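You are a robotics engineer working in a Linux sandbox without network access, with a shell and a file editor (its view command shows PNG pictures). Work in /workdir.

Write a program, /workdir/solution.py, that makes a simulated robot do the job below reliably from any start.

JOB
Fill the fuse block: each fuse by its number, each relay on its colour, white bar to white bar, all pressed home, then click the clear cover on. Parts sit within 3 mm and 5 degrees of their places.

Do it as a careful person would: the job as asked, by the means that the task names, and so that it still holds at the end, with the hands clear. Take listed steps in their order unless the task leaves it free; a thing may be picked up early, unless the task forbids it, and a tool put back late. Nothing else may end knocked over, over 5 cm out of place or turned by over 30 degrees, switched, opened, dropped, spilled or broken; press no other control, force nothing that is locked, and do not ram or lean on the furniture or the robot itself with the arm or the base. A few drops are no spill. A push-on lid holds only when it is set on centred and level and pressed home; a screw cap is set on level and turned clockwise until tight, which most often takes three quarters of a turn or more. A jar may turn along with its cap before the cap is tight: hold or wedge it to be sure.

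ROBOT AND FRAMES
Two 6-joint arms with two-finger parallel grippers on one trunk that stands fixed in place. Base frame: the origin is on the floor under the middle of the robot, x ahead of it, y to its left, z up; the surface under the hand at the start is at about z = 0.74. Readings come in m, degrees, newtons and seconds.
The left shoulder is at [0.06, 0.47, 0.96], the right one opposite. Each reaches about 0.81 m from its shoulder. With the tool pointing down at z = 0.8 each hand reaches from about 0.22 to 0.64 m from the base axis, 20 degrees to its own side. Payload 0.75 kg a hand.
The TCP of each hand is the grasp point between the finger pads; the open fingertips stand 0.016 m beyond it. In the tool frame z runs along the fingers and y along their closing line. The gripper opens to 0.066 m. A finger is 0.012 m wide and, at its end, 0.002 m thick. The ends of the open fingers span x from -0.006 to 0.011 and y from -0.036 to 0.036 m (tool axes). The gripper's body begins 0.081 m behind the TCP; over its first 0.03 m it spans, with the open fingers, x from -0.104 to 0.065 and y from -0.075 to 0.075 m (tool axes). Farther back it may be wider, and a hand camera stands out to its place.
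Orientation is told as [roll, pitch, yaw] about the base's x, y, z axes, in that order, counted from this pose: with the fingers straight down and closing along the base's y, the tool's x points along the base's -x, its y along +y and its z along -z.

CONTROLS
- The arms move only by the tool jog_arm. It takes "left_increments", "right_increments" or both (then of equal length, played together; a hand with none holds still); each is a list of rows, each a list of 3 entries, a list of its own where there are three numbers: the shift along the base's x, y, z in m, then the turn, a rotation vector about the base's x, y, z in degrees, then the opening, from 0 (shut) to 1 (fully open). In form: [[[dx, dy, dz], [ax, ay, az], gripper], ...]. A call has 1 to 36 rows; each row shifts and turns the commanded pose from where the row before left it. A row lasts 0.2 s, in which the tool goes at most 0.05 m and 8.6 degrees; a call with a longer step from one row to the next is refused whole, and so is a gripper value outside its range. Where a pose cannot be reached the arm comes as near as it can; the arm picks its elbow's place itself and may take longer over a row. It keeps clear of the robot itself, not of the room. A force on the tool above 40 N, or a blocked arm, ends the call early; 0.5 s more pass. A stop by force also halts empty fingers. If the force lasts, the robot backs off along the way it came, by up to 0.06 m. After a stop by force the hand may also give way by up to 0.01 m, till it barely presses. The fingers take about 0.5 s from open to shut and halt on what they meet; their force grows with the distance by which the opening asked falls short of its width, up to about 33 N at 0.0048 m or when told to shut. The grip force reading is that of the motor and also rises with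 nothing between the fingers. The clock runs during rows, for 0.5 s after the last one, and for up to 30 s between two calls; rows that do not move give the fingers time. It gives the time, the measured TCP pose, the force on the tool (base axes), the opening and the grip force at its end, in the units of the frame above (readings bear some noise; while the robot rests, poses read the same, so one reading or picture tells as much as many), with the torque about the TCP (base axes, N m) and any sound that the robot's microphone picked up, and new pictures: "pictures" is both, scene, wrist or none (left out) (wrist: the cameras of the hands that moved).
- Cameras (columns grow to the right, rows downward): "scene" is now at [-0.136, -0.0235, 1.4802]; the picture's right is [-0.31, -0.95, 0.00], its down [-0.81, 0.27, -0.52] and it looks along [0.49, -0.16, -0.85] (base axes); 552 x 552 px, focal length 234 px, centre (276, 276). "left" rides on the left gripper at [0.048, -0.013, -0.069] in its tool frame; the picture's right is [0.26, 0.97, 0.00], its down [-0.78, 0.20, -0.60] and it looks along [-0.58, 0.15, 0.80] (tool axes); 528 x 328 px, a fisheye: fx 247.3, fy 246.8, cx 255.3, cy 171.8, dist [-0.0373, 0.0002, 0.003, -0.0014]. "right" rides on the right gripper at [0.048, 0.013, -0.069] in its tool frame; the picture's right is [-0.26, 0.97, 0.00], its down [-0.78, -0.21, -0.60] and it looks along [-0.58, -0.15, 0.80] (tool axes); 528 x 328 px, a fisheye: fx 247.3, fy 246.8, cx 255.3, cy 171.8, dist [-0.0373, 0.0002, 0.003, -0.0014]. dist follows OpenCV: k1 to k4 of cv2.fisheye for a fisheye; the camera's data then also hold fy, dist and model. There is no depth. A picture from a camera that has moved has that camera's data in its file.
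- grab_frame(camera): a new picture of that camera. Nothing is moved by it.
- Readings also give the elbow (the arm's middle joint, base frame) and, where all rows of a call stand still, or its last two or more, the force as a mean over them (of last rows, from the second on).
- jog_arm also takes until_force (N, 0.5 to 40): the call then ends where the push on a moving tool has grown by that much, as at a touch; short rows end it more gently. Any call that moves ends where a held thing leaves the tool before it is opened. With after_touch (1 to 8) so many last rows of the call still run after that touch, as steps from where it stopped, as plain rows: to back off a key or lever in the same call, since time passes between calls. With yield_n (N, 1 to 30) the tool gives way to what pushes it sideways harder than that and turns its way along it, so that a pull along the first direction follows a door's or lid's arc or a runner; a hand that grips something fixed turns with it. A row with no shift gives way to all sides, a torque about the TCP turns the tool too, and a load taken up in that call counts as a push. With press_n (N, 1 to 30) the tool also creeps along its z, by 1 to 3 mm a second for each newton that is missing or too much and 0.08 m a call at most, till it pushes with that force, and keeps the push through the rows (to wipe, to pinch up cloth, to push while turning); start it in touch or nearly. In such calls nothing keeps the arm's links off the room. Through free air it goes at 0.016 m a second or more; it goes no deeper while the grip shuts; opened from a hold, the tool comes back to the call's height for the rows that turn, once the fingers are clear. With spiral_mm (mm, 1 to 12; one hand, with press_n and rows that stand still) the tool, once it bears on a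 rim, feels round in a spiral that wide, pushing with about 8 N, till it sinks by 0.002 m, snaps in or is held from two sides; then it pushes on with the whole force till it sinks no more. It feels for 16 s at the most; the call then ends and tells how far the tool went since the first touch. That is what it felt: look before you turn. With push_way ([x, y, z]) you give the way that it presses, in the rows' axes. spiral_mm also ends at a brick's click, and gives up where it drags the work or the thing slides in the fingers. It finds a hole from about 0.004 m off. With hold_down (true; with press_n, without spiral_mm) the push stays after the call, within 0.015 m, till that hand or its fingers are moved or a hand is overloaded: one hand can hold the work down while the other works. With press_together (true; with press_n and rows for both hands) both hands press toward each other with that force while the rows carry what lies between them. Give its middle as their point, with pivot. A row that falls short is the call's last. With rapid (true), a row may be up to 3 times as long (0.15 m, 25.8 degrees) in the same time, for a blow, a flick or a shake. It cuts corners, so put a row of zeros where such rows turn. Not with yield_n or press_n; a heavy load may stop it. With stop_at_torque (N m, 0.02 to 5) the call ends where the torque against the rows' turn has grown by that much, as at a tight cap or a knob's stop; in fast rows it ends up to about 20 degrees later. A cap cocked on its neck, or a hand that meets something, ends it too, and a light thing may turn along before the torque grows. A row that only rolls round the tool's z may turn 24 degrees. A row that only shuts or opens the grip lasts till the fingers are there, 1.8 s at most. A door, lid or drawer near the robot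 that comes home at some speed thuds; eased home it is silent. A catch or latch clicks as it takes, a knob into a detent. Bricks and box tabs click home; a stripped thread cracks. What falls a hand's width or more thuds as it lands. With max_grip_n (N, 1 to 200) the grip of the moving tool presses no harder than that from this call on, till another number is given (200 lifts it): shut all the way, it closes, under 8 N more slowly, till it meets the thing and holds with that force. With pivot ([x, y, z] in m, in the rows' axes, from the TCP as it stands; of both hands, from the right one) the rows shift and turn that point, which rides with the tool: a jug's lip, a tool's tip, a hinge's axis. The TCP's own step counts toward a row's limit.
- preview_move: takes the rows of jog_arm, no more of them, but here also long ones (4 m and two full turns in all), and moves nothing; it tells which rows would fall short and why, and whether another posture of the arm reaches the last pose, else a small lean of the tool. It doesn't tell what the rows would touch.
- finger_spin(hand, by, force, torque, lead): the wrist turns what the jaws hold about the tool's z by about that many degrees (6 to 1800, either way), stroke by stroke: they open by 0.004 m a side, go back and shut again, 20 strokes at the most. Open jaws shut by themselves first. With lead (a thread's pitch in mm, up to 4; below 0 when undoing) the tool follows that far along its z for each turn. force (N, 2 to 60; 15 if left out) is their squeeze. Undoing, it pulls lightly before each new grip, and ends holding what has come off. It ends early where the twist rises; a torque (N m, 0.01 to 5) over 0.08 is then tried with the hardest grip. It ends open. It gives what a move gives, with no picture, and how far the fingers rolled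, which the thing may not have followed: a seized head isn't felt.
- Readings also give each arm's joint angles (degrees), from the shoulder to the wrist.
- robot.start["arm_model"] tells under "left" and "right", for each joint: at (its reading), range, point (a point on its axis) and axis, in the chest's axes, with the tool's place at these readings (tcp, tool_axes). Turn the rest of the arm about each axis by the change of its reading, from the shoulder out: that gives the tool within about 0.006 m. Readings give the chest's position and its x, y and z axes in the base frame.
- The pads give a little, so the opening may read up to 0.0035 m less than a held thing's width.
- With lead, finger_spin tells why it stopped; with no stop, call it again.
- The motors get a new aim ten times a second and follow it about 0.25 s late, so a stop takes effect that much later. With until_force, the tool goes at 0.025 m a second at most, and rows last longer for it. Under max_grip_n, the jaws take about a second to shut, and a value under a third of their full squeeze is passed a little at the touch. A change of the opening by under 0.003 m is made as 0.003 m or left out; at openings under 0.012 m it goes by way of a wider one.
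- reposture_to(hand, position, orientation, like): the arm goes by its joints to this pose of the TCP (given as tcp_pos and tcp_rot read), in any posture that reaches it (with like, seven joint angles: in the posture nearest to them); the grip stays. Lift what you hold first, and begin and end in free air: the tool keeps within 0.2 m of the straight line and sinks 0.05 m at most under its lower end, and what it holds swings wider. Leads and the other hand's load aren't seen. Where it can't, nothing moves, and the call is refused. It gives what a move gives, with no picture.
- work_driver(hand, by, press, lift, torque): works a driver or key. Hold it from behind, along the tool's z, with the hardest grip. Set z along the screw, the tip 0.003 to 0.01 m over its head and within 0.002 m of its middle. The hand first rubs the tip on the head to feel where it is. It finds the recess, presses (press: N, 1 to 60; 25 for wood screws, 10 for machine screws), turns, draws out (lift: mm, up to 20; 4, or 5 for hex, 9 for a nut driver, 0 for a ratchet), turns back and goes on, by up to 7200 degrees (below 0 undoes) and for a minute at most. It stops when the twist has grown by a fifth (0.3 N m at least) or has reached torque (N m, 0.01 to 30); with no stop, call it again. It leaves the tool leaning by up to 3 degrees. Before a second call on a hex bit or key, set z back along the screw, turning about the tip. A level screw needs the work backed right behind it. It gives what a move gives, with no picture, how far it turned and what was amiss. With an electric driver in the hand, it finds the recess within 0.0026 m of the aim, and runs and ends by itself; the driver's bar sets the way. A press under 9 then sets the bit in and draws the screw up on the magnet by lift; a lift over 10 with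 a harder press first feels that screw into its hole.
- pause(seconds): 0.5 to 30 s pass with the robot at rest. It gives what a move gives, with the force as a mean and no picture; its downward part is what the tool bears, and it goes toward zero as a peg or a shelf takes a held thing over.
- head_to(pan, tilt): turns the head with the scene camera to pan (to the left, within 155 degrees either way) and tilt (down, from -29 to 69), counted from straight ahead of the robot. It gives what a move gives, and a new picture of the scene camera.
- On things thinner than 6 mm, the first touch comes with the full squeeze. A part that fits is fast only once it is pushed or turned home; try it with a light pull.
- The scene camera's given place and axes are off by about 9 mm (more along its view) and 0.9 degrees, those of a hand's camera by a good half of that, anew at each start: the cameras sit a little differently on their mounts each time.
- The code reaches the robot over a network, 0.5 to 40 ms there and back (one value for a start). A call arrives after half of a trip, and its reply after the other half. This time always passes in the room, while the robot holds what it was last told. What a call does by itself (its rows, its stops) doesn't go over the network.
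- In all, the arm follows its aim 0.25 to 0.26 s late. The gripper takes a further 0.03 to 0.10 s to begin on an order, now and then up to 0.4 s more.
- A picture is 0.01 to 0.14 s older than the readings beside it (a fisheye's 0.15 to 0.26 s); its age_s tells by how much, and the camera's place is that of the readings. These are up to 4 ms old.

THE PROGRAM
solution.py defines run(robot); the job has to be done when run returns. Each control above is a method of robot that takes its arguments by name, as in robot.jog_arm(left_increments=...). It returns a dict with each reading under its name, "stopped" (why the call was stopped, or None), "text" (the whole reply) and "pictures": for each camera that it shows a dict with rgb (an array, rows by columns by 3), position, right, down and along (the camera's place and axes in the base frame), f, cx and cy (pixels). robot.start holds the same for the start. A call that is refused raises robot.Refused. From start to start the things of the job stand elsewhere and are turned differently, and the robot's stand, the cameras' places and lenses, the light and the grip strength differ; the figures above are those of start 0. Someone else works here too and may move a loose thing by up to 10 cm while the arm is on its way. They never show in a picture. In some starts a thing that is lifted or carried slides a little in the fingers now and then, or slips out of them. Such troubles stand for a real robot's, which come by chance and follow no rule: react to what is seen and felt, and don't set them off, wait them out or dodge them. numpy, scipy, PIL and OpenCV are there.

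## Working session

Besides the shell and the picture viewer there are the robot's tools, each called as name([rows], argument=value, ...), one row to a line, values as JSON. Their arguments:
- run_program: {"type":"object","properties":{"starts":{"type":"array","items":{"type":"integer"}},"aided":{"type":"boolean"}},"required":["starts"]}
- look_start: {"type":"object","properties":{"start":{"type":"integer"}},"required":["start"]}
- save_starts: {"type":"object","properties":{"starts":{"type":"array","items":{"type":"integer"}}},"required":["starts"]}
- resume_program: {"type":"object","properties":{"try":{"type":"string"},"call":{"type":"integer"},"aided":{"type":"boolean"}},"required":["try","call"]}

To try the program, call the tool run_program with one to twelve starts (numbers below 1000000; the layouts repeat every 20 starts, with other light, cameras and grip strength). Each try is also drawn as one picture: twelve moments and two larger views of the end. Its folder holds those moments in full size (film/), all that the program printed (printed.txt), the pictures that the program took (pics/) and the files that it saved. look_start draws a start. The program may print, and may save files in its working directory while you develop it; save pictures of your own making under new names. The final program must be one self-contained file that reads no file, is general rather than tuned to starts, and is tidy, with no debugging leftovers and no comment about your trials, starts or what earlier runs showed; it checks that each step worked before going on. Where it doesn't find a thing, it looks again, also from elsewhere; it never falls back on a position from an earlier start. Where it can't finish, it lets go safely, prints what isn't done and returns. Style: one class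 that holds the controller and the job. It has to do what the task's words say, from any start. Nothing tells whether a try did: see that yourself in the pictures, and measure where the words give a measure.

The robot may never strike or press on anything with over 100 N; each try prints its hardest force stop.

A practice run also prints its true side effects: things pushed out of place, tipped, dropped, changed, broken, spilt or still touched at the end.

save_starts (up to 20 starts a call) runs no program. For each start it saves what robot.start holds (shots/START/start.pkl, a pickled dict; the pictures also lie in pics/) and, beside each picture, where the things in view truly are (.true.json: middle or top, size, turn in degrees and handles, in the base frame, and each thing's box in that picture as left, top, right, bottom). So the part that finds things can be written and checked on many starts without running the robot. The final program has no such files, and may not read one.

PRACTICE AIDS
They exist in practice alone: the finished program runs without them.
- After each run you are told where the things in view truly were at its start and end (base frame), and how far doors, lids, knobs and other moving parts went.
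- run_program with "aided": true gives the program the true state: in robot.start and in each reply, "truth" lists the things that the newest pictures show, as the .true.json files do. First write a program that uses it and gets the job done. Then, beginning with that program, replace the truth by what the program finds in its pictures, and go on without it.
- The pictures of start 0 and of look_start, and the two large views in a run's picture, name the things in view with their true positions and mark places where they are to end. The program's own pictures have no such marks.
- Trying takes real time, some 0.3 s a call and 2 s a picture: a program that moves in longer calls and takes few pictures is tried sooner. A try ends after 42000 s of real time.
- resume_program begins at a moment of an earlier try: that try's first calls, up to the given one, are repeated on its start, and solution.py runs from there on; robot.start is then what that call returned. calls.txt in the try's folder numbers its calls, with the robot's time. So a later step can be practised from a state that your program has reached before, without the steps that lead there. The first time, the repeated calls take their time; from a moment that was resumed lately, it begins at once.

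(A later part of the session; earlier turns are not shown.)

```bash
cd /workdir && cat src/3_vision.py src/4_parts.py
```

```text
# ------------------------------------------------------------------------------------------------------------ pictures

def make_view(picture, hand=None, width=None):
    eye = pose(squared_up(np.array([picture[k] for k in ('right', 'down', 'along')], float).T), picture['position'])
    rgb = np.ascontiguousarray(picture['rgb'])
    view = Record(hand=hand, rgb=rgb, eye=eye, maps={}, clear=np.ones(rgb.shape[:2], np.uint8),
                  focal=np.array([picture['f'], picture.get('fy', picture['f'])]),
                  centre=np.array([picture['cx'], picture['cy']]),
                  dist=picture['dist'] if picture.get('model') == 'fisheye' else None)
    if hand:
        view.q, view.width = joints(hand, eye @ inverse(camera_mount(hand))), width
        mask_fingers(view, camera_mount(hand))
    return view


def project(view, P):
    """The pixels of points given in the camera's frame."""
    radius = length(P[..., :2]) + 1e-12
    off_axis = np.minimum(np.arctan2(radius, P[..., 2]), 1.5)
    bent = np.tan(off_axis) if view.dist is None else off_axis * np.polyval([*view.dist[::-1], 1], off_axis ** 2)
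    return (P[..., :2] * (bent / radius)[..., None] * view.focal + view.centre).astype(np.float32)


def sight(view, points):
    return project(view, carry(inverse(view.eye), points))


def sample(image, pixels):
    flat = pixels.reshape(-1, 2).astype(np.float32)
    rows = np.concatenate([flat, np.zeros((-len(flat) % 256, 2), np.float32)]).reshape(-1, 256, 2)
    out = cv2.remap(image, rows, None, cv2.INTER_LINEAR).reshape(-1, *image.shape[2:])
    return out[:len(flat)].reshape(*pixels.shape[:-1], *image.shape[2:])


def mask_fingers(view, mount):
    """Marks as clear what lies within the lens' circle and beside the fingers."""
    view.clear[:] = 0
    cv2.circle(view.clear[2:-2], (int(view.centre[0]), int(view.centre[1])), 252, 1, -1)
    for depths in ((0, 20), (20, 40), (40, 60), (60, 85)):
        for side, points in zip((-1, 1), finger_points(view.width, depths)):
            if depths[0] >= 40:
                points = np.vstack([points, points + [.012, side * .008, 0]])
            hull = cv2.convexHull(np.round(project(view, carry(inverse(mount), points))).astype(np.int32))
            cv2.fillConvexPoly(view.clear, hull, 0)
            cv2.polylines(view.clear, [hull], True, 0, 7)


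def colour_cell(rgb):
    top = rgb.max(-1) + 12
    first, second = (((rgb[..., k] - rgb[..., k + 1]) / top * 63 + 64).astype(np.int32) for k in (0, 1))
    return (np.log(top / 12) * 5).astype(np.int32) * 128 ** 2 + first * 128 + second


def colour_density(rgb):
    """How a paint spreads over the colour cells under shade, gloss and grain."""
    shade, gloss = np.meshgrid(np.arange(-1.7, .55, .02), np.arange(0, 1, .02))
    weight = (np.exp(-(shade / .4) ** 2) + .25 * np.exp(-(shade / 1.3) ** 2)) * (np.exp(-gloss / .22) + .02)
    lit = np.maximum(np.add(rgb, 4) * np.exp(shade[..., None] * [.88, 1, 1.1]) - 4, 0)
    white = (gloss * np.exp(np.minimum(shade, 0)))[..., None] * [200, 196, 186]
    cells = colour_cell(np.minimum((lit ** 2.2 + white ** 2.2) ** (1 / 2.2), 255))
    layers = np.bincount(cells.ravel(), weight.ravel() / weight.sum(), 16 * 128 ** 2).astype(np.float32)
    return np.array([cv2.GaussianBlur(layer, (0, 0), blur) + .2 * cv2.GaussianBlur(layer, (0, 0), 2.5 * blur)
                     for layer, blur in zip(layers.reshape(16, 128, 128), 1.2 + 9 * np.exp(-np.arange(.5, 16) / 5))])


def colour_tables():
    paints = {name: np.mean([colour_density(c) for c in tones], 0) for name, tones in PAINT.items()}
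    paints['brown'] *= .6
    ground = sum(colour_density(c) * GROUND.count(c) for c in set(GROUND)) / len(GROUND)
    rest = ground + .1 * sum(paints.values()) + 3e-6
    return {name: (255 * d / (.9 * d + rest)).astype(np.uint8).ravel() for name, d in paints.items()}


COLOUR_TABLES = colour_tables()


def likeness(view, colour, pixels):
    """How likely the pixels are to show this paint, from 0 to 1."""
    if not view.maps:
        cells = colour_cell(cv2.GaussianBlur(view.rgb.astype(np.float32), (0, 0), .7))
        view.maps = {name: table[cells] for name, table in COLOUR_TABLES.items()}
    return sample(view.maps[colour], pixels) / np.float32(255)


def slopes(view, lines, span):
    """The change of colour over a span of samples along each line, against the line's brightness."""
    rgb = sample(view.rgb, lines).astype(np.float32)
    return length(rgb[..., span:, :] - rgb[..., :-span, :]) / (rgb.max((-1, -2))[..., None] + 25)


def across(view, R, p, edges, offsets, screens=()):
    """Lines of pixels across the edges of a body at several poses (R, p), running outward.

    With them go the number of faces that show at each edge, whether the line is in sight, and how far a small twist
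    of the body moves the edge along its line.
    """
    ray = edges.at - (view.eye[:3, 3] - p)[:, None] @ R
    faces = ((ray * edges.first).sum(-1) < 0).astype(int) + ((ray * edges.second).sum(-1) < 0)
    out = unit(np.cross(edges.along, ray))
    out *= np.where((out * (edges.first + edges.second)).sum(-1, keepdims=True) < 0, -1, 1)
    pixel, back = length(ray)[..., None] / view.focal[0], R.transpose(0, 2, 1)
    points = edges.at @ back + p[:, None]
    middle = sight(view, points)
    lines = middle[:, :, None] + (sight(view, points + out * pixel @ back) - middle)[:, :, None] * offsets[:, None]
    seen = sample(view.clear, lines) * ~hidden(points, view.eye[:3, 3], screens)[..., None]
    return Record(pixels=lines, faces=faces, seen=seen, ray=ray,
                  moves=np.concatenate([out, np.cross(edges.at, out)], -1) / pixel)


def peak_of(strength, offsets, reach):
    """The height and the place of the highest peak on each line, near ones preferred."""
    best = (strength * (1 - .4 * (offsets / reach) ** 2)).argmax(-1)[..., None]
    top = np.take_along_axis(strength, best, -1)
    near = np.maximum(strength - .45 * top, 0) * (np.abs(offsets - offsets[best]) < 2.1)
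    return top[..., 0], (near * offsets).sum(-1) / (near.sum(-1) + 1e-9)


def trace(view, T, edges, reach, screens, by_hue):
    """Finds edges of known colours near their places: their moves and offsets, and how many were in sight."""
    offsets = np.arange(-reach - 1.5, reach + 1.51, .5)
    lines = across(view, T[None, :3, :3], T[None, :3, 3], edges, offsets, screens)
    use = ((lines.faces[0] == 1) | (edges.first == edges.second).all(1)) & (lines.seen[0, :, len(offsets) // 2] > 0)
    if not use.any():
        return np.zeros((0, 6)), np.zeros(0), 0
    pixels, seen, step = lines.pixels[0, use], lines.seen[0, use], edges.step[use]
    aside = unit(pixels[:, -1:] - pixels[:, :1])[..., ::-1] * [1, -1]
    level = np.log(sum(sample(view.rgb, pixels + k * aside) / 3 for k in (-1, 0, 1)) + 15)
    change = level[:, :-4] - level[:, 4:]
    if by_hue:
        change -= change.mean(-1, keepdims=True)
    agreed = (change * unit(step)[:, None]).sum(-1)
    strength = (agreed - .7 * length(change - agreed[..., None] * unit(step)[:, None])) * seen[:, :-4] * seen[:, 4:]
    top, offset = peak_of(strength, offsets[2:-2], reach)
    found = (top > .16 * length(step)) & (np.abs(offset) < reach)
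    return lines.moves[0, use][found], offset[found], use.sum()


def flatten(view, frame, half, cell):
    """The picture as it falls on a square in the plane of a frame, indexed by x and y, and where it is clear."""
    steps = np.arange(-round(half / cell), round(half / cell) + 1) * cell
    points = carry(frame, lattice(steps, steps, [0])[:, :, 0])
    pixels = sight(view, points)
    smooth = cv2.GaussianBlur(view.rgb.astype(np.float32), (0, 0), .8)
    clear = sample(view.clear, pixels) * ~hidden(points, view.eye[:3, 3], [BASE_PLATE])
    return sample(smooth, pixels), clear.astype(np.float32)


def stencil(half, cell, rectangles, ground=0.):
    """A square picture, indexed by x and y, of rectangles (x, y, width, height in millimetres, value)."""
    count = 2 * round(half / cell) + 1
    fine = (np.arange(4 * count) + .5 - 2 * count) / 4 * cell / MM
    image = np.full((4 * count, 4 * count, *np.shape(ground)), ground, np.float32)
    for x, y, width, height, value in rectangles:
        image[np.ix_(np.abs(fine - x) < width / 2, np.abs(fine - y) < height / 2)] = value
    return cv2.resize(image, (count, count), interpolation=cv2.INTER_AREA)


def scan(layers, template, cell, yaws):
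    """The planar pose at which a template matches best; layers gives the picture to match for each yaw."""
    best, middle = (-np.inf, None), len(template) // 2
    for yaw in yaws:
        turned = cv2.warpAffine(template, cv2.getRotationMatrix2D((middle, middle), yaw, 1), template.shape[:2])
        match = sum(cv2.filter2D(np.ascontiguousarray(layer), -1, np.ascontiguousarray(kernel),
                                 borderType=cv2.BORDER_CONSTANT)
                    for layer, kernel in zip(np.atleast_3d(layers(yaw)).transpose(2, 0, 1),
                                             np.atleast_3d(turned).transpose(2, 0, 1)))
        if match.max() > best[0]:
            at = np.array(np.unravel_index(match.argmax(), match.shape)) - len(match) // 2
            best = match.max(), pose(spin(Z * yaw * DEG), [*at * cell, 0])
    return best[1]


def scan_board(views, guess, yaws):
    cell, total, count = 4 * MM, 0, .5
    for view in views:
        rgb, clear = flatten(view, guess, .56, cell)
        total = total + clear * np.clip((.45 - np.log((rgb[..., 0] + 6) / (rgb[..., 2] + 6))) / .4, -1, 1)
        count = count + clear
    racks = [(*rack.pose[:2, 3] / MM, *rack.half[:2] * 2 / MM, -1.5) for rack in RACKS]
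    template = stencil(.4, cell, [(0, 0, 740, 250, -1), (0, 0, 688, 198, 1), (110, 0, 440, 150, .4), *racks])
    return guess @ scan(lambda yaw: total / count, template, cell, yaws)


def scan_block(views, guess, half):
    """Finds the block by the pattern on its top and by the strip of labels on its foot."""
    def contrast(rgb):
        top = np.log(rgb.max(-1) + 15)
        layers = np.dstack([top, top - np.log(rgb.min(-1) + 15)])
        return np.clip(cv2.GaussianBlur(layers, (0, 0), .6) - cv2.GaussianBlur(layers, (0, 0), 3), -.25, .25)

    cell, some_colour, layers = 2 * MM, (160, 110, 70), []
    for level in (0, LABEL_LEVEL * MM):
        flat = [flatten(view, guess @ shift(level * Z), half, cell) for view in views]
        count = sum(clear for _, clear in flat)[..., None] + 1
        layers.append(sum(contrast(rgb) * clear[..., None] for rgb, clear in flat) / count)
    top = [(*row[:4], row[5]) for row in block_pattern([some_colour] * len(SOCKETS))]
    foot = [(0, LABELS[0][1], 180, 18, BAR_WHITE)] + [(*label, some_colour) for label in LABELS]
    template = np.dstack([contrast(stencil(.12, cell, pattern, BLOCK_GREY)) for pattern in (top, foot)])
    layers = np.dstack(layers)
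    return guess @ scan(lambda yaw: layers, template, cell, range(0, 360, 3))


def scan_cover(views, guess, half):
    cell, total, count = 2 * MM, 0, 1
    for view in views:
        rgb, clear = flatten(view, guess, half, cell)
        dx, dy = (cv2.Sobel(np.log(rgb + 15), cv2.CV_32F, *order) for order in ((0, 1), (1, 0)))
        grain = ((dx + 1j * dy) ** 2).sum(-1)
        clear = cv2.erode(clear, np.ones((3, 3)))
        total, count = total + clear * grain / (np.abs(grain) + .15), count + clear
    template = stencil(.11, cell, [(x, 0, 4, 85, 1) for x in (-93.5, 93.5)]
                       + [(0, y, 180, 4, -1) for y in (-45.5, 45.5)] + [(0, 0, 60, 30, -.25)])
    layers = total / count
    return guess @ scan(lambda yaw: (layers * np.exp(-2j * yaw * DEG)).real.astype(np.float32), template, cell,
                        range(0, 180, 2))


def read_colours(views, block):
    """The colour that each socket asks for, by its marks and its label against the block's own grey."""
    def tint(rgb, grey):
        step = np.log(np.add(rgb, 15.) / np.add(grey, 15.))
        return step - step.mean(-1, keepdims=True)

    def seen(view, places):
        points = carry(block, np.array(places) * MM)
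        pixels, open_to_view = sight(view, points), ~hidden(points, view.eye[:3, 3], moved(block, BLOCK[1:]))
        return sample(view.rgb, pixels)[sample(view.clear, pixels) * open_to_view > 0]

    colours = []
    for k, (kind, x, y) in enumerate(SOCKETS):
        marks = [(a, b + t * h, 0) for a, b, _, h, _ in socket_marks(kind, x, y) for t in (-.3, -.1, .1, .3)]
        marks += [(a + s * 11, b + t, LABEL_LEVEL) for a, b, *_ in LABELS[k:k + 1] for s in (-1, 1) for t in range(-5, 6)]
        plain = [(x + s * 11, y + t, 0) for s in (-1, 1) for t in (-10, -7, 7, 10)]
        tints = [row for view in views if len(seen(view, plain)) > 2
                 for row in tint(seen(view, marks), np.median(seen(view, plain), 0))]
        if len(tints) < 12:
            raise RuntimeError('the colours on the block cannot be read')
        known = tint(list(MARKS[kind].values()), BLOCK_GREY)
        shown, known = (t / (length(t)[..., None] + .1) for t in (np.mean(tints, 0), known))
        colours.append(list(MARKS[kind])[length(known - shown).argmin()])
    return colours


# ------------------------------------------------------------------------------------------------------ fitting bodies

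def stiffness(ups, sideways, upward, tilt, yaw):
    """How firmly bodies keep to their poses, from the upward way in each one's frame and spreads in mm and degrees."""
    up, out = ups[:, :, None] * ups[:, None], np.zeros((len(ups), 6, 6))
    out[:, :3, :3] = (np.eye(3) - up) / (sideways * MM) ** 2 + up / (upward * MM) ** 2
    out[:, 3:, 3:] = (np.eye(3) - up) / (tilt * DEG) ** 2 + up / (yaw * DEG) ** 2
    return out


def fit(views, R, p, firm, reaches, measure):
    """Moves each pose (R, p) till its edges lie where measure finds them in the views; gives poses and scores."""
    total = np.zeros((len(R), 6, 1))
    for reach in reaches:
        H, b, score, count = firm.copy(), -firm @ total, 0, 5
        for view in views:
            moves, offset, weight, merit, seen = measure(view, R, p, reach)
            weighed = (moves * weight[..., None]).transpose(0, 2, 1)
            H, b = H + weighed @ moves, b + weighed @ offset[..., None]
            near = (.18 / length(p - view.eye[:3, 3])) ** 2
            score, count = score + near * merit.sum(1), count + near * seen.sum(1)
        step = np.linalg.solve(H, b)
        total += step
        R, p = R @ Rotation.from_rotvec(step[:, 3:, 0]).as_matrix(), p + (R @ step[:, :3])[..., 0]
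    return R, p, score / count


def by_outline(part, screens):
    """A measure for fit: where the part's paint ends."""
    def measure(view, R, p, reach):
        lines = across(view, R, p, SHAPE[part.kind].outline, np.linspace(-.9, .9, 8) * reach, screens)
        paint, seen = likeness(view, part.colour, lines.pixels), (lines.faces == 1) * lines.seen.min(-1)
        if part.kind == 'relay':
            paint = np.maximum(paint, .6 * likeness(view, 'grey', lines.pixels) * (np.arange(8) < 5))
        filled = np.maximum.accumulate(paint[..., ::-1], -1).mean(-1) + np.minimum.accumulate(paint, -1).mean(-1)
        weight = np.clip(paint[..., :3].max(-1) - paint[..., 5:].min(-1), 0, 1) + .025 * reach
        merit = paint[..., :3].mean(-1) - paint[..., 5:].mean(-1)
        return lines.moves, 1.25 * (filled - 1) * reach, seen * weight / 2, seen * merit, seen
    return measure


def by_edges(edges, colour, screens):
    """A measure for fit: where the picture changes most, favouring places that have the paint on their inner side."""
    def measure(view, R, p, reach):
        offsets = np.arange(-reach - 1.5, reach + 1.51, .5)
        lines = across(view, R, p, edges, offsets, screens)
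        strength, seen = slopes(view, lines.pixels, 4), (lines.faces > 0) * lines.seen.min(-1)
        if colour:
            paint = likeness(view, colour, lines.pixels)
            inner, outer = paint[..., :-4], paint[..., 4:]
            strength *= .35 + .65 * np.where(lines.faces[..., None] == 1, np.clip(inner - outer + .4, 0, 1),
                                             np.maximum(inner, outer))
        top, offset = peak_of(strength, offsets[2:-2], reach + .5)
        weight = seen * np.minimum(top / .14, 1) / (1 + (offset / (.55 * reach)) ** 2) ** 2
        return lines.moves, offset, weight, weight, seen
    return measure


def pin_score(views, part, R, p, screens):
    """How well edges, and for a relay brass, show where the pins would be."""
    shape, score, count = SHAPE[part.kind], 0, 0
    for view in views:
        lines = across(view, R, p, shape.pin_edges, np.linspace(-2, 2, 9), screens)
        seen = lines.seen[..., 4] * ~behind(shape.pin_edges.at, shape.pin_edges.at - lines.ray, shape.half + 1.5 * MM)
        near = (.18 / length(p - view.eye[:3, 3])) ** 2
        merit = np.minimum(slopes(view, lines.pixels, 3).max(-1) / .2, 1) - .5
        if part.kind == 'relay':
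            merit += .7 * (likeness(view, 'brass', lines.pixels[:, :, :4]).max(-1) - .35)
        score, count = score + near * (seen * merit).mean(1), count + near
    return score / count


def bar_score(views, R, p, screens=()):
    """How much paler a relay's top is where its white bar would be than beside it."""
    strips, score, count = lattice(np.linspace(-9, 9, 7), [-10, -4.7, 11], [12.5])[:, :, 0] * MM, 0, 1
    for view in views:
        ray, points = view.eye[:3, 3] - p, strips @ R.transpose(0, 2, 1)[:, None] + p[:, None, None]
        pixels, facing = sight(view, points), np.clip(((unit(ray) * R[:, :, 2]).sum(1) - .35) * 4, 0, 1)
        seen = (sample(view.clear, pixels) * ~hidden(points, view.eye[:3, 3], screens)).mean((1, 2))
        pale, weight = np.log(sample(view.rgb, pixels).min(-1) + 10.), (.18 / length(ray)) ** 2 * facing * seen ** 4
        step = np.percentile(pale[..., 0], 25, axis=1) - np.median(pale[..., 1:], 1).max(1)
        score, count = score + weight * (np.clip(step / .25, -.3, 1) - .25), count + weight
    return score / count


def bar_evidence(views, T):
    """For each quarter turn of a relay's pose, how well its white bar shows where it then belongs."""
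    ways = T @ QUARTER_TURNS
    return sum(bar_score([view], ways[:, :3, :3], ways[:, :3, 3]) for view in views)


def spill(views, part, T):
    """How much the views agree that the paint goes on beside a part, as it does on a larger thing."""
    sides = np.array([side for side in (X, -X, Y, -Y, Z, -Z) if abs(T[2, :3] @ side) < .6])
    points = carry(T, sides * (SHAPE[part.kind].half + 8 * MM))
    paint = [np.where(sample(v.clear, sight(v, points)), likeness(v, part.colour, sight(v, points)), 1) for v in views]
    return np.min(paint, 0).max()


def best_views(views, point, most):
    """The nearest views that show a point well, from directions that differ."""
    around = point + CORNERS * 15 * MM
    gain = np.array([(sample(v.clear, sight(v, around)) * ~hidden(around, v.eye[:3, 3], [BASE_PLATE])).mean() ** 3
                     / length(point - v.eye[:3, 3]) ** 2 for v in views])
    ways, chosen = unit(np.array([v.eye[:3, 3] - point for v in views])), []
    while len(chosen) < most and gain.max() > 3:
        k = gain.argmax()
        chosen.append(views[k])
        gain *= 1 - .6 * np.clip(ways @ ways[k], 0, 1) ** 20
        gain[k] = 0
    return chosen


def painted_spots(views, grid, colours):
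    """For each colour, the points of a grid at which the views agree on a small patch of it, best first."""
    totals, count = {colour: 0 for colour in colours}, .2
    for view in views:
        pixels = sight(view, grid)
        weight = sample(view.clear, pixels) * ~hidden(grid, view.eye[:3, 3], [BASE_PLATE])
        weight = weight / (length(grid - view.eye[:3, 3]) / .2) ** 3
        count = count + weight
        for colour in colours:
            totals[colour] = totals[colour] + weight * likeness(view, colour, pixels)
    spots = {}
    for colour, total in totals.items():
        fill = (total / count) ** 2
        score = ndimage.gaussian_filter(fill, (1.2, 1.2, 0)) - ndimage.uniform_filter(fill, (15, 15, 1))
        best = score.max(2)
        peaks = np.argwhere((best == ndimage.maximum_filter(best, 7)) & (best > .06))
        spots[colour] = [grid[i, j, score[i, j].argmax()] for i, j in sorted(peaks, key=lambda ij: -best[tuple(ij)])]
    return spots


def sharpen(views, part, R, p, firm, screens):
    """Fits nearly right poses of a part to its edges; gives them with their scores."""
    R, p, sharp = fit(views, R, p, firm, (3, 2.5, 2, 1.5, 1.5), by_edges(SHAPE[part.kind].edges, part.colour, screens))
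    return R, p, .6 * sharp + .6 * fit(views, R, p, firm, (3.5,), by_outline(part, screens))[2]


def refit(views, part, T, axis, spreads, screens):
    """A part's pose near T and its score; the spreads are those of stiffness, with an axis in place of upward."""
    R = np.array([spin(axis * turn * spreads[3] * DEG) @ T[:3, :3] for turn in (0, 0, -2, 2)])
    p, firm, ray = np.tile(T[:3, 3], (4, 1)), stiffness(axis @ R, *spreads), (T[:3, 3] - views[0].eye[:3, 3]) @ R
    flat = firm + stiffness(unit(ray), 100, .2, .5, 100)
    reach = 3 * spreads[0] * MM * views[0].focal[0] / length(ray[0]) + 3
    R[1:], p[1:], _ = fit(views, R[1:], p[1:], flat[1:], np.geomspace(reach, 4, 5), by_outline(part, screens))
    R, p, score = sharpen(views, part, R, p, firm, screens)
    k = np.argmax(score + [.09, .04, 0, 0])
    return pose(R[k], p[k]), score[k]


def fit_part(views, part, point, board, solids):
    """The likeliest pose of a part near a point, with its score and its lead over other ways to point its pins."""
    shape, relay, floor = SHAPE[part.kind], part.kind == 'relay', moved(board, [TABLE, BOARD])
    near = [b for b in solids if gap(point, [b]) < .06] + [BASE_PLATE]
    outline = by_outline(part, near)

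    def sharpened(R, p, firm, bonus):
        R, p, score = sharpen(views, part, R, p, firm, near)
        return R, p, score + bonus

    found = []
    for x, y in RACK_PLACES[part.kind]:
        T = board @ shift([x * MM, y * MM, .0135 + shape.half[2]])
        if length(T[:3, 3] - point) < .02:
            found.append(sharpened(T[None, :3, :3], T[None, :3, 3], stiffness(Z[None], .5, .2, .2, 1), .1))
    level = [(0, 0)] if relay else [(0, 0), (0, 90), (90, 0)]
    leaning = [(45, 0), (0, 45)] if relay else [(0, 45), (0, -45), (45, 90), (-45, 90)]
    for tilts, spread, bonus in ((level, .3, .04), (level + leaning, 40, 0)):
        R = np.array([spin(Z * yaw * DEG) @ spin(X * a * DEG) @ spin(Y * b * DEG) for a, b in tilts
                      for yaw in (range(0, 90, 18 if bonus else 30) if relay else range(0, 180, 30))])
        R, p, score = fit(views, R, np.tile(point, (len(R), 1)), stiffness(R[:, 2], 20, 10, spread, 60), (12, 10, 8, 6, 5),
                          outline)
        R, p = (a[np.argsort(-score)[:3]] for a in (R, p))
        if relay:
            R = (R[:, None] @ [np.eye(3), spin(X * 90 * DEG), spin(Y * 90 * DEG)]).reshape(-1, 3, 3)
            p = p.repeat(3, 0)
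        firm = stiffness(R[:, 2], 10, 10, spread, 30)
        found.append(sharpened(*fit(views, R, p, firm, (5, 4, 3), outline)[:2], firm, bonus))
    R, p, score = map(np.concatenate, zip(*found))
    turns = [spin(Z * a * DEG) @ spin(X * b * DEG) for b in (0, 180) for a in range(0, 360, 90 if relay else 360)]
    R, p, score = (R[:, None] @ turns).reshape(-1, 3, 3), p.repeat(len(turns), 0), score.repeat(len(turns))
    body, pins = (e.at @ R.transpose(0, 2, 1) + p[:, None] for e in (shape.edges, shape.pin_edges))
    rest = np.minimum(gap(body, floor + near).min(1), gap(pins, floor).min(1))
    score = score - np.clip(30 * np.abs(rest) - .06, 0, .3) - .3 * (R[:, 2, 2] < -.8) * (gap(body, floor).min(1) > .008)
    score = score + .7 * pin_score(views, part, R, p, near) + (.35 * bar_score(views, R, p, near) if relay else 0)
    k = score.argmax()
    settle = rest[k] if np.abs(R[k, 2]).max() > np.cos(2 * DEG) and abs(rest[k]) < 3 * MM else 0
    T = pose(R[k], p[k] - settle * Z)
    lead = score[k] - score[R[:, :, 2] @ R[k, :, 2] < .7].max()
    return T, score[k] - (.4 * spill(views, part, T) if T[2, 2] < .99 else 0), lead


# -------------------------------------------------------------------------------------------------------------- grasps

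MOST_LEAN = 36 * DEG  # of the tool from upright, so that the gripper's body stays off the table


def grasp_list(kind):
    """Ways to take a part: the tool's pose in the part's frame, slanted about the closing line and rolled across it.

    A grasp from the top serves the right hand to insert the part; one from the side serves the left to hand it over.
    A fuse that lies hemmed in can also be pinched between its top and the end of a pin.
    """
    shape, out = SHAPE[kind], []
    lines = [(s * axis, -Z, np.zeros(3), 0) for axis in (X, Y) for s in (-1, 1)]
    if kind == 'fuse':
        lines += [(s * Z, X, np.array([0, y * MM, -shape.pin_length / 2]), 3) for s in (-1, 1) for _, y, _ in shape.pins]
    for closing, straight, middle, cost in lines:
        size = np.ptp(shape.points @ closing)
        for slant, roll, deep in lattice(range(-175, 181, 5), (0, -15, 15), (3, 0, -3, -6)).reshape(-1, 3):
            approach = spin(closing * slant * DEG) @ straight
            bite, skew = shape.half @ np.abs(approach) + deep * MM, size / 2 * abs(roll) * DEG
            if cost and (deep < 3 or abs(approach[0]) < .9) or bite - skew < 7 * MM or approach[2] == -1 and deep > 0:
                continue
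            tool = gripping(approach, closing, middle + approach * deep * MM)
            serves = 'right' if approach[2] == -1 else 'left' if tool[2, 0] > .9999 and size > .02 else None
            out.append(Record(tool=pose(spin(tool[:3, 0] * roll * DEG)) @ tool, size=size, serves=serves, roll=roll,
                              bite=bite + skew, cost=cost + abs(roll) / 5 + max(0, 13 - (bite - skew) / MM) / 2))
    return out


GRASPS = {kind: grasp_list(kind) for kind in SHAPE}
DIRECT_GRASPS = {(kind, hand): [g for g in GRASPS[kind] if g.serves == hand] for kind in SHAPE for hand in SIDE}


def between_pads(hold, points):
    """A thing's pose in the tool frame once the pads have squared and centred it."""
    axis = hold[:3, np.abs(hold[1, :3]).argmax()]
    axis = axis * np.sign(axis[1])
    T = pose(spin(unit(np.cross(axis, Y)) * angle(axis, Y)) @ hold[:3, :3], hold[:3, 3])
    return shift(-Y * (carry(T, points)[:, 1].min() + carry(T, points)[:, 1].max()) / 2) @ T


def topples(kind, hold, anyhow=False):
    """For a part in the hand: each turn about its z that makes x a face to lie on, and how far it falls to lie so."""
    for turn in QUARTER_TURNS[::1 if kind == 'relay' else 2]:
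        fall = max(0, angle((hold @ turn)[:3, 0], Z) - MOST_LEAN)
        if fall < (90 if anyhow else 27 if kind == 'relay' else 58) * DEG:
            yield turn, fall
```

```bash
cd /workdir && cat sm.py lg.sh; python3 sm.py 023 2>&1 | cut -c1-200 | head -150; nproc; free -g
```

```text
"""summary of runs: sm.py RUN... (prefix)"""
import sys,re,glob,numpy as np
def nums(t): return [float(x) for x in re.findall(r'-?\d+\.?\d*',t)]
for pre in sys.argv[1:]:
  for d in sorted(glob.glob(f'runs/{pre}*')):
    L=open(d+'/log.txt').read().split('\n'); out=[]; feeds=[]; forces=[]; circ=0; sh=[]; last=''
    E=[nums(l.split('err')[1])[:3] for l in L if 'err' in l and 'cover' not in l]; E0=np.median(E,0) if E else 0
    for l in L:
        l=re.sub(r' +',' ',l).replace('[ ','[').replace(' ]',']').strip(); w=l.split(' ')
        if w[0] in('pick','lay','hand_over','insert','inspect','survey','check_seats','close_cover'): last=l
        if l.startswith('!!'): out.append(l.replace('RuntimeError','')[:130]+' <'+last)
        elif l.startswith('['): out.append(l.replace('out of reach, approached as far as the arm can','OOR').replace('(the readings are from','')[:110])
        elif w[0]=='feed': v=nums(l.split(' ',3)[3]); feeds.append(v[:3])
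        elif w[0]=='block': sh.append(float(w[-1]))
        elif w[0]=='bear':
            if 'CLICK' in l: forces.append(w[2])
            if not w[3].startswith('['): circ+=1
        elif w[0] in('refit','found') and 'err' in l:
            e=nums(l.split('err')[1]); bad=np.abs(e[:3]-E0).max()>6 or abs(e[3]-e[4])>9
            if bad: out.append(l[:150])
        elif w[0]=='found' and 'NONE' in l: out.append(l)
        elif w[0]=='plan':
            if 'NONE' in l or float(re.search(r' c(\d+\.\d)',l)[1])>15: out.append(l[:150])
        elif w[0]=='bars':
            v=sorted(nums(l))
            if v[-1]-v[-2]<60: out.append(l)
    f=np.abs(np.array(feeds)) if feeds else np.zeros((1,3))
    print('==',d[5:],open(d+'/printed.txt').read().strip().split('\n')[-1][:60] if glob.glob(d+'/printed.txt') else last,'| feed p90',np.round(np.percentile(f,90,axis=0),1),'max',f.max(0),'clicks',','.join(forces),'circles',circ,'E0',E0,'share min',min(sh,default=0))
    for o in out[:22]: print('   ',o)
#!/bin/sh
# compact log: lg.sh RUN [from-line] [count]
sed -e 's/the commanded pose now lies on the row.s line, as far along as the tool got//; s/the force on the tool changed by as much as was asked/touch/; s/the commanded pose is now the measured one//; s/  */ /g; s/\[ /[/g; s/ \]/]/g; s/check_hold/hold/' runs/$1/log.txt | tail -n +${2:-1} | head -${3:-60} | cut -c1-${4:-230}
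== 023_start101 end t=1059 calls 638 cpu 31 | feed p90 [1.1 1.  1.3] max [2.5 1.3 4.7] clicks 18,23,14,18,28,42,23,23,28 circles 8 E0 [7.1  1.35 0.  ] share min 0.49
    plan green fuse [215. 170. 744.] lead 0.16 err [6. 0.9 0.2] tilt 90/88 NONE
    [68] left hand OOR: row 1 (row 1: the arm would meet the robot's body; short by 0.003 m and 0.0 degrees)
    !! 68 ('the left arm does not reach there') <pick 61 t=141 green fuse
    [562] left hand OOR: row 1 (row 1: the arm would meet the robot's body; short by 0.005 m and 0.0 degrees)
    !! 562 ('the left arm does not reach there') <pick 556 t=918 green fuse
    [579] left hand OOR: row 1 (row 1: the arm would meet the robot's body; short by 0.003 m and 0.0 degrees)
    !! 579 ('the left arm does not reach there') <pick 572 t=948 green fuse
    [585] left hand OOR: row 18 (row 18: the arm would meet the robot's body; short by 0.004 m and 0.0 degrees)
    [598] left hand OOR: row 1 (row 1: the arm would meet the robot's body; short by 0.004 m and 0.0 degrees)
    !! 598 ('the left arm does not reach there') <pick 589 t=978 green fuse
    [619] left hand OOR: row 1 (row 1: the arm would meet the robot's body; short by 0.005 m and 0.0 degrees)
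    !! 619 ('the left arm does not reach there') <pick 608 t=1012 green fuse
    [634] left hand OOR: row 1 (row 1: the arm would meet the robot's body; short by 0.005 m and 0.0 degrees)
    !! 634 ('the left arm does not reach there') <pick 628 t=1044 green fuse
== 023_start102 end t=660 calls 373 cpu 28 | feed p90 [0.9 1.1 0.9] max [1.6 3.  1. ] clicks 23,23,23,28 circles 5 E0 [-6.7  0.1 -0.5] share min 0.67
    [281] stopped in row 8 (right hand): the force on the tool passed its limit at 40 N  after the stop); the comm
    [283] stopped in row 4 (right hand): the force on the tool passed its limit at 40 N  after the stop); the comm
    !! 283 ('the right arm did not get through: stopped in row 4 (right hand): the force on the tool passed its limit at 40 N (the rea <insert 282 t=496
    [284] stopped in row 2 (right hand): the force on the tool passed its limit at 40 N  after the stop); the comm
    !! 286 ('the yellow fuse has slipped from the right hand') <insert 282 t=496
    [335] stopped in row 7 (right hand): the force on the tool passed its limit at 40 N  after the stop); the comm
    [337] stopped in row 3 (right hand): the force on the tool passed its limit at 64 N  after the stop); the comm
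    !! 337 ('the right arm did not get through: stopped in row 3 (right hand): the force on the tool passed its limit at 64 N (the rea <insert 336 t=614
    [338] stopped in row 2 (right hand): the force on the tool passed its limit at 70 N  after the stop); the comm
    [341] stopped in row 3 (right hand): the force on the tool passed its limit at 67 N  after the stop); the comm
    !! 341 ('the right arm did not get through: stopped in row 3 (right hand): the force on the tool passed its limit at 67 N (the rea <insert 340 t=618
    [342] stopped in row 2 (right hand): the force on the tool passed its limit at 68 N  after the stop); the comm
    [345] stopped in row 3 (right hand): the force on the tool passed its limit at 67 N  after the stop); the comm
    !! 345 ('the right arm did not get through: stopped in row 3 (right hand): the force on the tool passed its limit at 67 N (the rea <insert 344 t=621
    [346] stopped in row 2 (right hand): the force on the tool passed its limit at 65 N  after the stop); the comm
    [349] stopped in row 3 (right hand): the force on the tool passed its limit at 66 N  after the stop); the comm
    !! 349 ('the right arm did not get through: stopped in row 3 (right hand): the force on the tool passed its limit at 66 N (the rea <lay 348 t=625 right
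    [350] stopped in row 2 (right hand): the force on the tool passed its limit at 65 N  after the stop); the comm
    [353] stopped in row 3 (right hand): the force on the tool passed its limit at 66 N  after the stop); the comm
    !! 353 ('the right arm did not get through: stopped in row 3 (right hand): the force on the tool passed its limit at 66 N (the rea <lay 352 t=629 right
    [354] stopped in row 2 (right hand): the force on the tool passed its limit at 64 N  after the stop); the comm
    [357] stopped in row 3 (right hand): the force on the tool passed its limit at 65 N  after the stop); the comm
== 023_start103 end t=1721 calls 972 cpu 49 | feed p90 [0.9 1.  1. ] max [1.7 1.7 1.1] clicks 18,18,18,23,18,23,28,23,23,28,28 circles 14 E0 [ 4.5 -2.9 -0.5] share min 0.26
    !! 269 ('the blue fuse did not find its socket') <insert 245 t=408
    !! 297 ('the blue fuse did not find its socket') <insert 272 t=461
    !! 324 ('the blue fuse did not find its socket') <insert 300 t=516
    !! 765 ('the fuse block is not where it was') <insert 752 t=1277
    !! 815 ('the fuse block is not where it was') <insert 801 t=1386
    !! 930 ('the cover does not look seated') <close_cover 886 t=1573
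    [963] stopped in row 3 (right hand): the force on the tool passed its limit at 42 N  after the stop); the comm
== 023_start104 end t=1581 calls 887 cpu 52 | feed p90 [1.1 0.7 1.1] max [1.9 1.4 1.6] clicks 23,18,18,14,18,18,28,28,23,23,23 circles 6 E0 [ 4.3  6.5 -0.7] share min 0.25
    !! 405 ('the blue relay is not where it was') <pick 403 t=693 blue relay
    refit 496 check_hold sc 0.70 [1.3 5.6 -0.7] [-1.1 -0. -0.3] err [10.6 6.3 -2.6] tilt 1/1 was [5.1 7.4 -1.9] t 0/1
    !! 529 ('the fingers did not shut on the right thing') <pick 516 t=908 grey relay
    !! 772 ('the fuse block is not where it was') <insert 761 t=1328
== 023_start105 end t=1124 calls 675 cpu 26 | feed p90 [0.8 1.2 1. ] max [2.4 2.5 1.5] clicks 18,18,23,11,28,23,28,23,28,34,23 circles 6 E0 [ 3.3   0.75 -0.7 ] share min 0.39
    refit 196 check_hold sc 0.52 [2.1 0.1 3.9] [0. -0. -0.] err [1.7 -1.4 5.2] tilt 45/33 was [2.1 2.8 3.9] t 45/33
== 023_start106 end t=509 calls 324 cpu 19 | feed p90 [0.9 1.6 2.1] max [1.  4.4 3.7] clicks 28,18,18 circles 1 E0 [-1.4 -0.9 -0.6] share min 0.7
    plan green fuse [231. 142. 752.] lead 0.11 err [-1.4 -1.8 -0.7] tilt 86/87 NONE
    [245] left hand OOR: row 1 (row 1: the arm would meet the robot's body; short by 0.004 m and 0.0 degrees)
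    !! 245 ('the left arm does not reach there') <lay 239 t=412 left
    [253] left hand OOR: row 1 (row 1: the arm would meet the robot's body; short by 0.004 m and 0.0 degrees)
    !! 253 ('the left arm does not reach there') <lay 248 t=425 left
    [261] left hand OOR: row 1 (row 1: the arm would meet the robot's body; short by 0.005 m and 0.0 degrees)
    !! 261 ('the left arm does not reach there') <lay 256 t=433 left
    [269] left hand OOR: row 1 (row 1: the arm would meet the robot's body; short by 0.004 m and 0.0 degrees)
    !! 269 ('the left arm does not reach there') <lay 264 t=441 left
    [277] left hand OOR: row 1 (row 1: the arm would meet the robot's body; short by 0.009 m and 1.0 degrees)
    !! 277 ('the left arm does not reach there') <lay 272 t=449 left
    [285] left hand OOR: row 1 (row 1: the arm would meet the robot's body; short by 0.006 m and 0.0 degrees)
    !! 285 ('the left arm does not reach there') <lay 280 t=456 left
    [293] left hand OOR: row 1 (row 1: the arm would meet the robot's body; short by 0.005 m and 0.0 degrees)
    !! 293 ('the left arm does not reach there') <lay 288 t=464 left
    [301] left hand OOR: row 1 (row 1: the arm would meet the robot's body; short by 0.009 m and 1.0 degrees)
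    !! 301 ('the left arm does not reach there') <lay 296 t=472 left
    [309] left hand OOR: row 1 (row 1: the arm would meet the robot's body; short by 0.004 m and 0.0 degrees)
    [317] left hand OOR: row 1 (row 1: the arm would meet the robot's body; short by 0.004 m and 0.0 degrees)
== 023_start108 end t=1080 calls 631 cpu 26 | feed p90 [0.9 0.8 1.2] max [1.1 2.7 1.4] clicks 23,18,23,14,18,18,23,23,28,28,18 circles 13 E0 [ 4.   1.3 -0.1] share min 0.45
    refit 374 pick sc 0.06 [-0. -0.8 0.] [0.3 0. 0.] err [-45.9 -72. -0.3] tilt 90/90 was [-46.7 -72. -0.3] t 90/90
    !! 374 ('the grey relay is not where it was') <pick 372 t=604 grey relay
    bars [-6. -44. -106. -114.]
== 023_start111 end t=2074 calls 1169 cpu 80 | feed p90 [0.8 1.  0.9] max [2.1 2.2 2.2] clicks 23,28,14,23,18,18,23,28,23,28,18 circles 15 E0 [-3.7 -0.5 -0.4] share min 0.32
    bars [-108. -87. -84. -124.]
    !! 636 ('the grey relay did not find its socket') <insert 613 t=1030
    bars [-146. -117. -162. -157.]
    !! 666 ('the grey relay did not find its socket') <insert 639 t=1083
    bars [-169. -187. -201. -190.]
    !! 879 ('the fuse block is not where it was') <insert 866 t=1481
    !! 932 ('the fuse block is not where it was') <insert 917 t=1589
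    [979] stopped in row 5 (right hand): the held thing left the tool; the commanded pose is now the measured one
    !! 979 ('the right arm did not get through: stopped in row 5 (right hand): the held thing left the tool; the commanded pose is now <insert 969 t=1706
    !! 981 ('the brown relay has slipped from the right hand') <insert 969 t=1706
== 023_start114 end t=1824 calls 1044 cpu 93 | feed p90 [1.2 1.1 1.7] max [3.  2.2 4.9] clicks 18,23,18,28,23,18,23,23,23,23 circles 2 E0 [-0.4  1.  -0.5] share min 0.39
    !! 581 ('the fingers did not shut on the right thing') <pick 568 t=928 grey relay
    !! 605 ('the fingers met something on their way') <pick 592 t=963 grey relay
    found grey relay NONE
    [913] stopped in row 10 (right hand): the held thing left the tool; the commanded pose is now the measured one
    !! 913 ('the right arm did not get through: stopped in row 10 (right hand): the held thing left the tool; the commanded pose is no <close_cover 895 t=1460
    !! 915 ('the cover has slipped from the right hand') <close_cover 895 t=1460
    !! 969 ('the cover is not where it was') <close_cover 950 t=1570
    !! 995 ('the cover is not found') <close_cover 971 t=1626
    !! 1021 ('the cover is not found') <close_cover 997 t=1696
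    !! 1041 ('the cover is not where it was') <close_cover 1023 t=1768
== 023_start115 end t=1341 calls 815 cpu 49 | feed p90 [0.8 1.1 1.1] max [1.1 2.3 1.4] clicks 23,23,18,18,18,23,23,28,28,28,18 circles 3 E0 [-5.8  1.1 -0.6] share min 0.45
== 023_start117 end t=1522 calls 938 cpu 50 | feed p90 [1.5 1.1 1.3] max [2.6 2.1 3.4] clicks 18,18,18,18,23,28,18,28,34,11,18 circles 3 E0 [ 3.5  3.4 -0.3] share min 0.35
== 023_start119 end t=1464 calls 853 cpu 41 | feed p90 [1.  1.2 1.1] max [3.3 3.1 2. ] clicks 23,18,23,18,23,28,23,23,23,23,18 circles 11 E0 [ 0.9  0.2 -0.6] share min 0.39
    bars [-79. -36. -130. -121.]
    !! 533 ('the grey relay did not find its socket') <insert 504 t=833
    bars [-114. -100. -167. -149.]
    !! 560 ('the grey relay did not find its socket') <insert 536 t=892
    bars [-153. -168. -202. -176.]
    !! 811 ('the cover does not look seated') <close_cover 772 t=1319
    [843] stopped in row 3 (right hand): the force on the tool passed its limit at 41 N  after the stop); the comm
2
               total        used        free      shared  buff/cache   available
Mem:               3           0           3           0           0           3
Swap:              0           0           0
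```

```bash
cd /workdir && grep -n "insert 245\|insert 272\|insert 300\|pick.*blue fuse\|close_cover" runs/023_start103/log.txt; n=$(grep -n "pick.*blue fuse" runs/023_start103/log.txt | head -1 | cut -d: -f1); ./lg.sh 023_start103 $((n-1)) 75 170
```

```text
98:pick 208 t=350 blue fuse
111:insert 245 t=408
129:insert 272 t=461
147:insert 300 t=516
171:pick 342 t=606 blue fuse
420:close_cover 886 t=1573
441:close_cover 932 t=1640
 plan blue fuse [479. 211. 744.] lead 0.37 err [5.2 -2.8 0.3] tilt 90/88 l direct c5.3 lean0 sz29+9 roll0 bite7
pick 208 t=350 blue fuse
 refit 210 pick sc 0.81 [0.1 -0.5 0.5] [0.8 0. 0.] err [5.3 -2.2 0.2] tilt 90/88 was [5.2 -2.8 0.3] t 90/88
 feed 215 n3 [1. -1.7 1.1] [0.4 0.3 -0.2]
 take 216 [-0.1 -1.1 1.1] [0.3 0.1 0.1] w 27.8 F [-3.1 1.4 3.3]
 refit 218 hold sc 0.53 [0.2 -0.1 -0.6] [0. -0. -0.] err [4.8 -2.1 -0.2] tilt 90/89 was [4.5 -1.6 -0.] t 90/89
hand_over 218 t=365
examine 218 t=365 left
 refit 225 examine sc 0.46 [-0.7 -0.6 -0.6] [1.1 0.6 -1.1] err [5.1 -3. 0.1] tilt 92/89 was [4.4 -3.8 -0.1] t 90/89
 refit 226 hold sc 0.65 [0.5 0.1 -0.8] [-0. -0.1 0.] err [4. -4.2 -0.2] tilt 90/89 was [3.3 -3.6 0.1] t 90/89
 refit 228 hold sc 0.72 [0.8 0. -0.4] [-0. -0.1 -0.] err [4.4 -4.4 0.] tilt 45/44 was [4.4 -4.1 0.9] t 45/44
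 refit 235 hand_over sc 0.52 [-0.5 -0.7 1.2] [-0.1 -1.2 -0.4] err [5.6 -5.4 1.8] tilt 44/44 was [6.3 -4.9 0.7] t 45/44
 feed 241 n4 [-0.2 -0.3 0.2] [0.1 0. 0.4]
 take 242 [0.2 1.1 0.5] [-0. 0.2 0.4] w 7.8 F [-4. -6. 3.]
insert 245 t=408
examine 245 t=408 right
 refit 252 examine sc 0.84 [2.1 -2.2 -3.2] [-0.6 4.6 0.7] err [3.8 -3.2 -0.1] tilt 50/46 was [5.9 -4.6 3.3] t 45/46
 refit 253 hold sc 0.54 [-0.1 0.2 -0.6] [-0. -0. -0.] err [4. -2.2 0.7] tilt 50/46 was [3.7 -2.7 1.] t 50/46
 refit 255 hold sc 0.36 [-0.1 0.1 -0.7] [0.1 -0. -0.] err [4.8 -2.6 -0.6] tilt 0/4 was [4.7 -2.7 0.2] t 0/4
 block [-0. -0.1 -0.] [0. -0. 0.2] share 0.54
 refit 257 hold sc 0.56 [-0.1 0.1 -0.8] [0.1 -0. -0.] err [4.3 -1.8 -0.8] tilt 0/4 was [4.2 -2. 0.] t 0/4
 block [-0.1 -0.2 0.] [0. 0. 0.2] share 0.48
 feed 259 n2 [0.4 0.2 -0.1] [0.1 0.2 -0.1]
 bear 261 6 [0.2 0.3 12.3] [0.1 -0.1 -0.2] F [3. 1. 12.] 
 bear 262 11 [0.2 0.3 12.3] [0.1 -0.2 -0.2] F [1. 1. 18.] 
 bear 263 6 3.5 [-0.2 1.5 11.8] [0.4 -0.1 -0.2] F [2. 2. 10.] 
 bear 264 11 [-0.2 1.5 11.7] [0.1 -0.3 0.2] F [-1. -0. 16.] 
 bear 265 6 5 [-1.2 1.6 11.3] [0.3 0.1 -0.2] F [-0. 1. 13.] 
 bear 266 11 [-1.2 1.6 11.2] [0.1 -0.1 0.1] F [1. 2. 16.] 
 bear 267 6 6.5 [-0.8 0.4 10.3] [0. 0. -0.2] F [-3. -2. 10.] 
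 bear 268 11 [-0.7 0.4 10.2] [-0.1 -0.1 -0.1] F [-5. -4. 18.] 
!! 269 RuntimeError('the blue fuse did not find its socket')
insert 272 t=461
examine 272 t=461 right
 refit 279 examine sc 0.85 [1.4 -0.5 3.6] [-1.9 -0.7 -0.4] err [4. -2.3 1.3] tilt 49/42 was [5.2 1.3 -0.] t 49/42
 refit 280 hold sc 0.40 [0.1 0.1 0.5] [-0.1 -0. 0.] err [5.8 -0.4 -0.2] tilt 49/42 was [5.8 0.1 -0.4] t 49/42
 refit 282 hold sc 0.44 [-0. 0.2 0.7] [-0.1 0. -0.] err [5.7 -1. -1.9] tilt 0/8 was [5.5 -1. -2.6] t 0/8
 block [0.1 -0. 0.] [0. -0. 0.] share 0.54
 refit 284 hold sc 0.42 [0. 0.4 0.5] [-0.1 -0. -0.] err [4.9 -1.1 -2.1] tilt 0/7 was [4.6 -1.1 -2.5] t 0/7
 block [-0.1 -0.1 0.] [0. -0. 0.1] share 0.49
 feed 286 n2 [-0.8 0.3 -0.6] [-0.1 -0.3 0.1]
 bear 289 6 [-0.3 0. 10.4] [-0.1 0.1 0.1] F [2. 2. 12.] 
 bear 290 11 [-0.3 0. 10.3] [0. 0.1 0.1] F [2. 3. 16.] 
 bear 291 6 3.5 [-0.7 -0.5 10.3] [-0.1 0. 0.1] F [-2. -2. 10.] 
 bear 292 11 [-0.7 -0.5 10.2] [-0.1 0. 0.2] F [-2. -1. 15.] 
 bear 293 6 5 [-1.6 0.3 9.7] [0.1 0.2 -0.3] F [-4. -4. 10.] 
 bear 294 11 [-1.5 0.4 9.6] [0. 0.2 -0.3] F [-4. -2. 16.] 
 bear 295 6 6.5 [-0.8 -0.3 9.3] [0.1 0.2 -0.5] F [-4. -2. 10.] 
 bear 296 11 [-0.9 -0.3 9.2] [0. 0.2 -0.3] F [-4. -2. 16.] 
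!! 297 RuntimeError('the blue fuse did not find its socket')
insert 300 t=516
examine 300 t=516 right
 refit 307 examine sc 0.85 [0.4 -0.5 4.7] [-0.6 -0.5 0.3] err [4.5 -2.2 2.2] tilt 49/42 was [5.5 1.6 -0.5] t 49/42
 refit 308 hold sc 0.48 [-0. -0.2 -0.6] [-0.1 -0. -0.] err [4.3 -2.6 1.5] tilt 49/42 was [4.5 -3.1 1.9] t 49/42
 refit 310 hold sc 0.54 [-0.5 0.2 -1.] [0.1 -0. -0.1] err [4.5 -1.1 -0.7] tilt 0/6 was [4.3 -1.6 0.2] t 0/6
 block [0. 0.1 0.] [-0. -0. -0.] share 0.54
 refit 312 hold sc 0.46 [0. 0.1 -0.3] [0. -0. -0.] err [4.1 -1.1 -1.2] tilt 0/6 was [4. -1.1 -0.9] t 0/6
 block [-0.1 -0.1 -0.] [0. -0. 0.] share 0.51
 feed 314 n2 [-0.5 0.3 0.] [0.2 -0.2 -0.1]
 bear 316 6 [-0.5 -0. 12.2] [-0.1 0. 0.1] F [3. 4. 14.] 
 bear 317 11 [-0.5 -0.1 12.2] [-0.2 -0.1 0.2] F [1. 1. 18.] 
 bear 318 6 3.5 [-0.5 -0.3 12.2] [0. -0.1 -0.1] F [0. 1. 11.] 
 bear 319 11 [-0.5 -0.3 12.1] [-0.1 -0.2 -0.1] F [1. 1. 18.] 
 bear 320 6 5 [-0.7 -0.1 12.] [0.1 -0.1 -0.3] F [-2. -0. 12.] 
 bear 321 11 [-0.7 -0.2 11.9] [0. -0.1 -0.1] F [0. 1. 17.] 
 bear 322 6 6.5 [-1.2 -0.3 11.4] [0.3 0.1 -0.4] F [-4. -2. 12.] 
 bear 323 11 [-1.2 -0.4 11.3] [0. -0.1 -0.] F [-2. -1. 17.] 
!! 324 RuntimeError('the blue fuse did not find its socket')
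lay 327 t=571 right
 refit 329 hold sc 0.39 [0.1 -0.1 0.5] [-0.1 -0. 0.] err [5.4 -1.7 0.6] tilt 40/34 was [5.4 -1.3 0.2] t 40/34
 feed 333 n3 [-0.6 1.4 -0.9] [-0.3 -0.1 -0.1]
inspect 335 t=583 blue fuse
 found blue fuse [333. 91. 770.] lead 0.29 err [4.3 -4.1 0.1] tilt 90/88
 plan blue fuse [333. 91. 770.] lead 0.29 err [4.3 -4.1 0.1] tilt 90/88 l direct c4.7 lean0 sz29+15 roll0 bite7
pick 342 t=606 blue fuse
```

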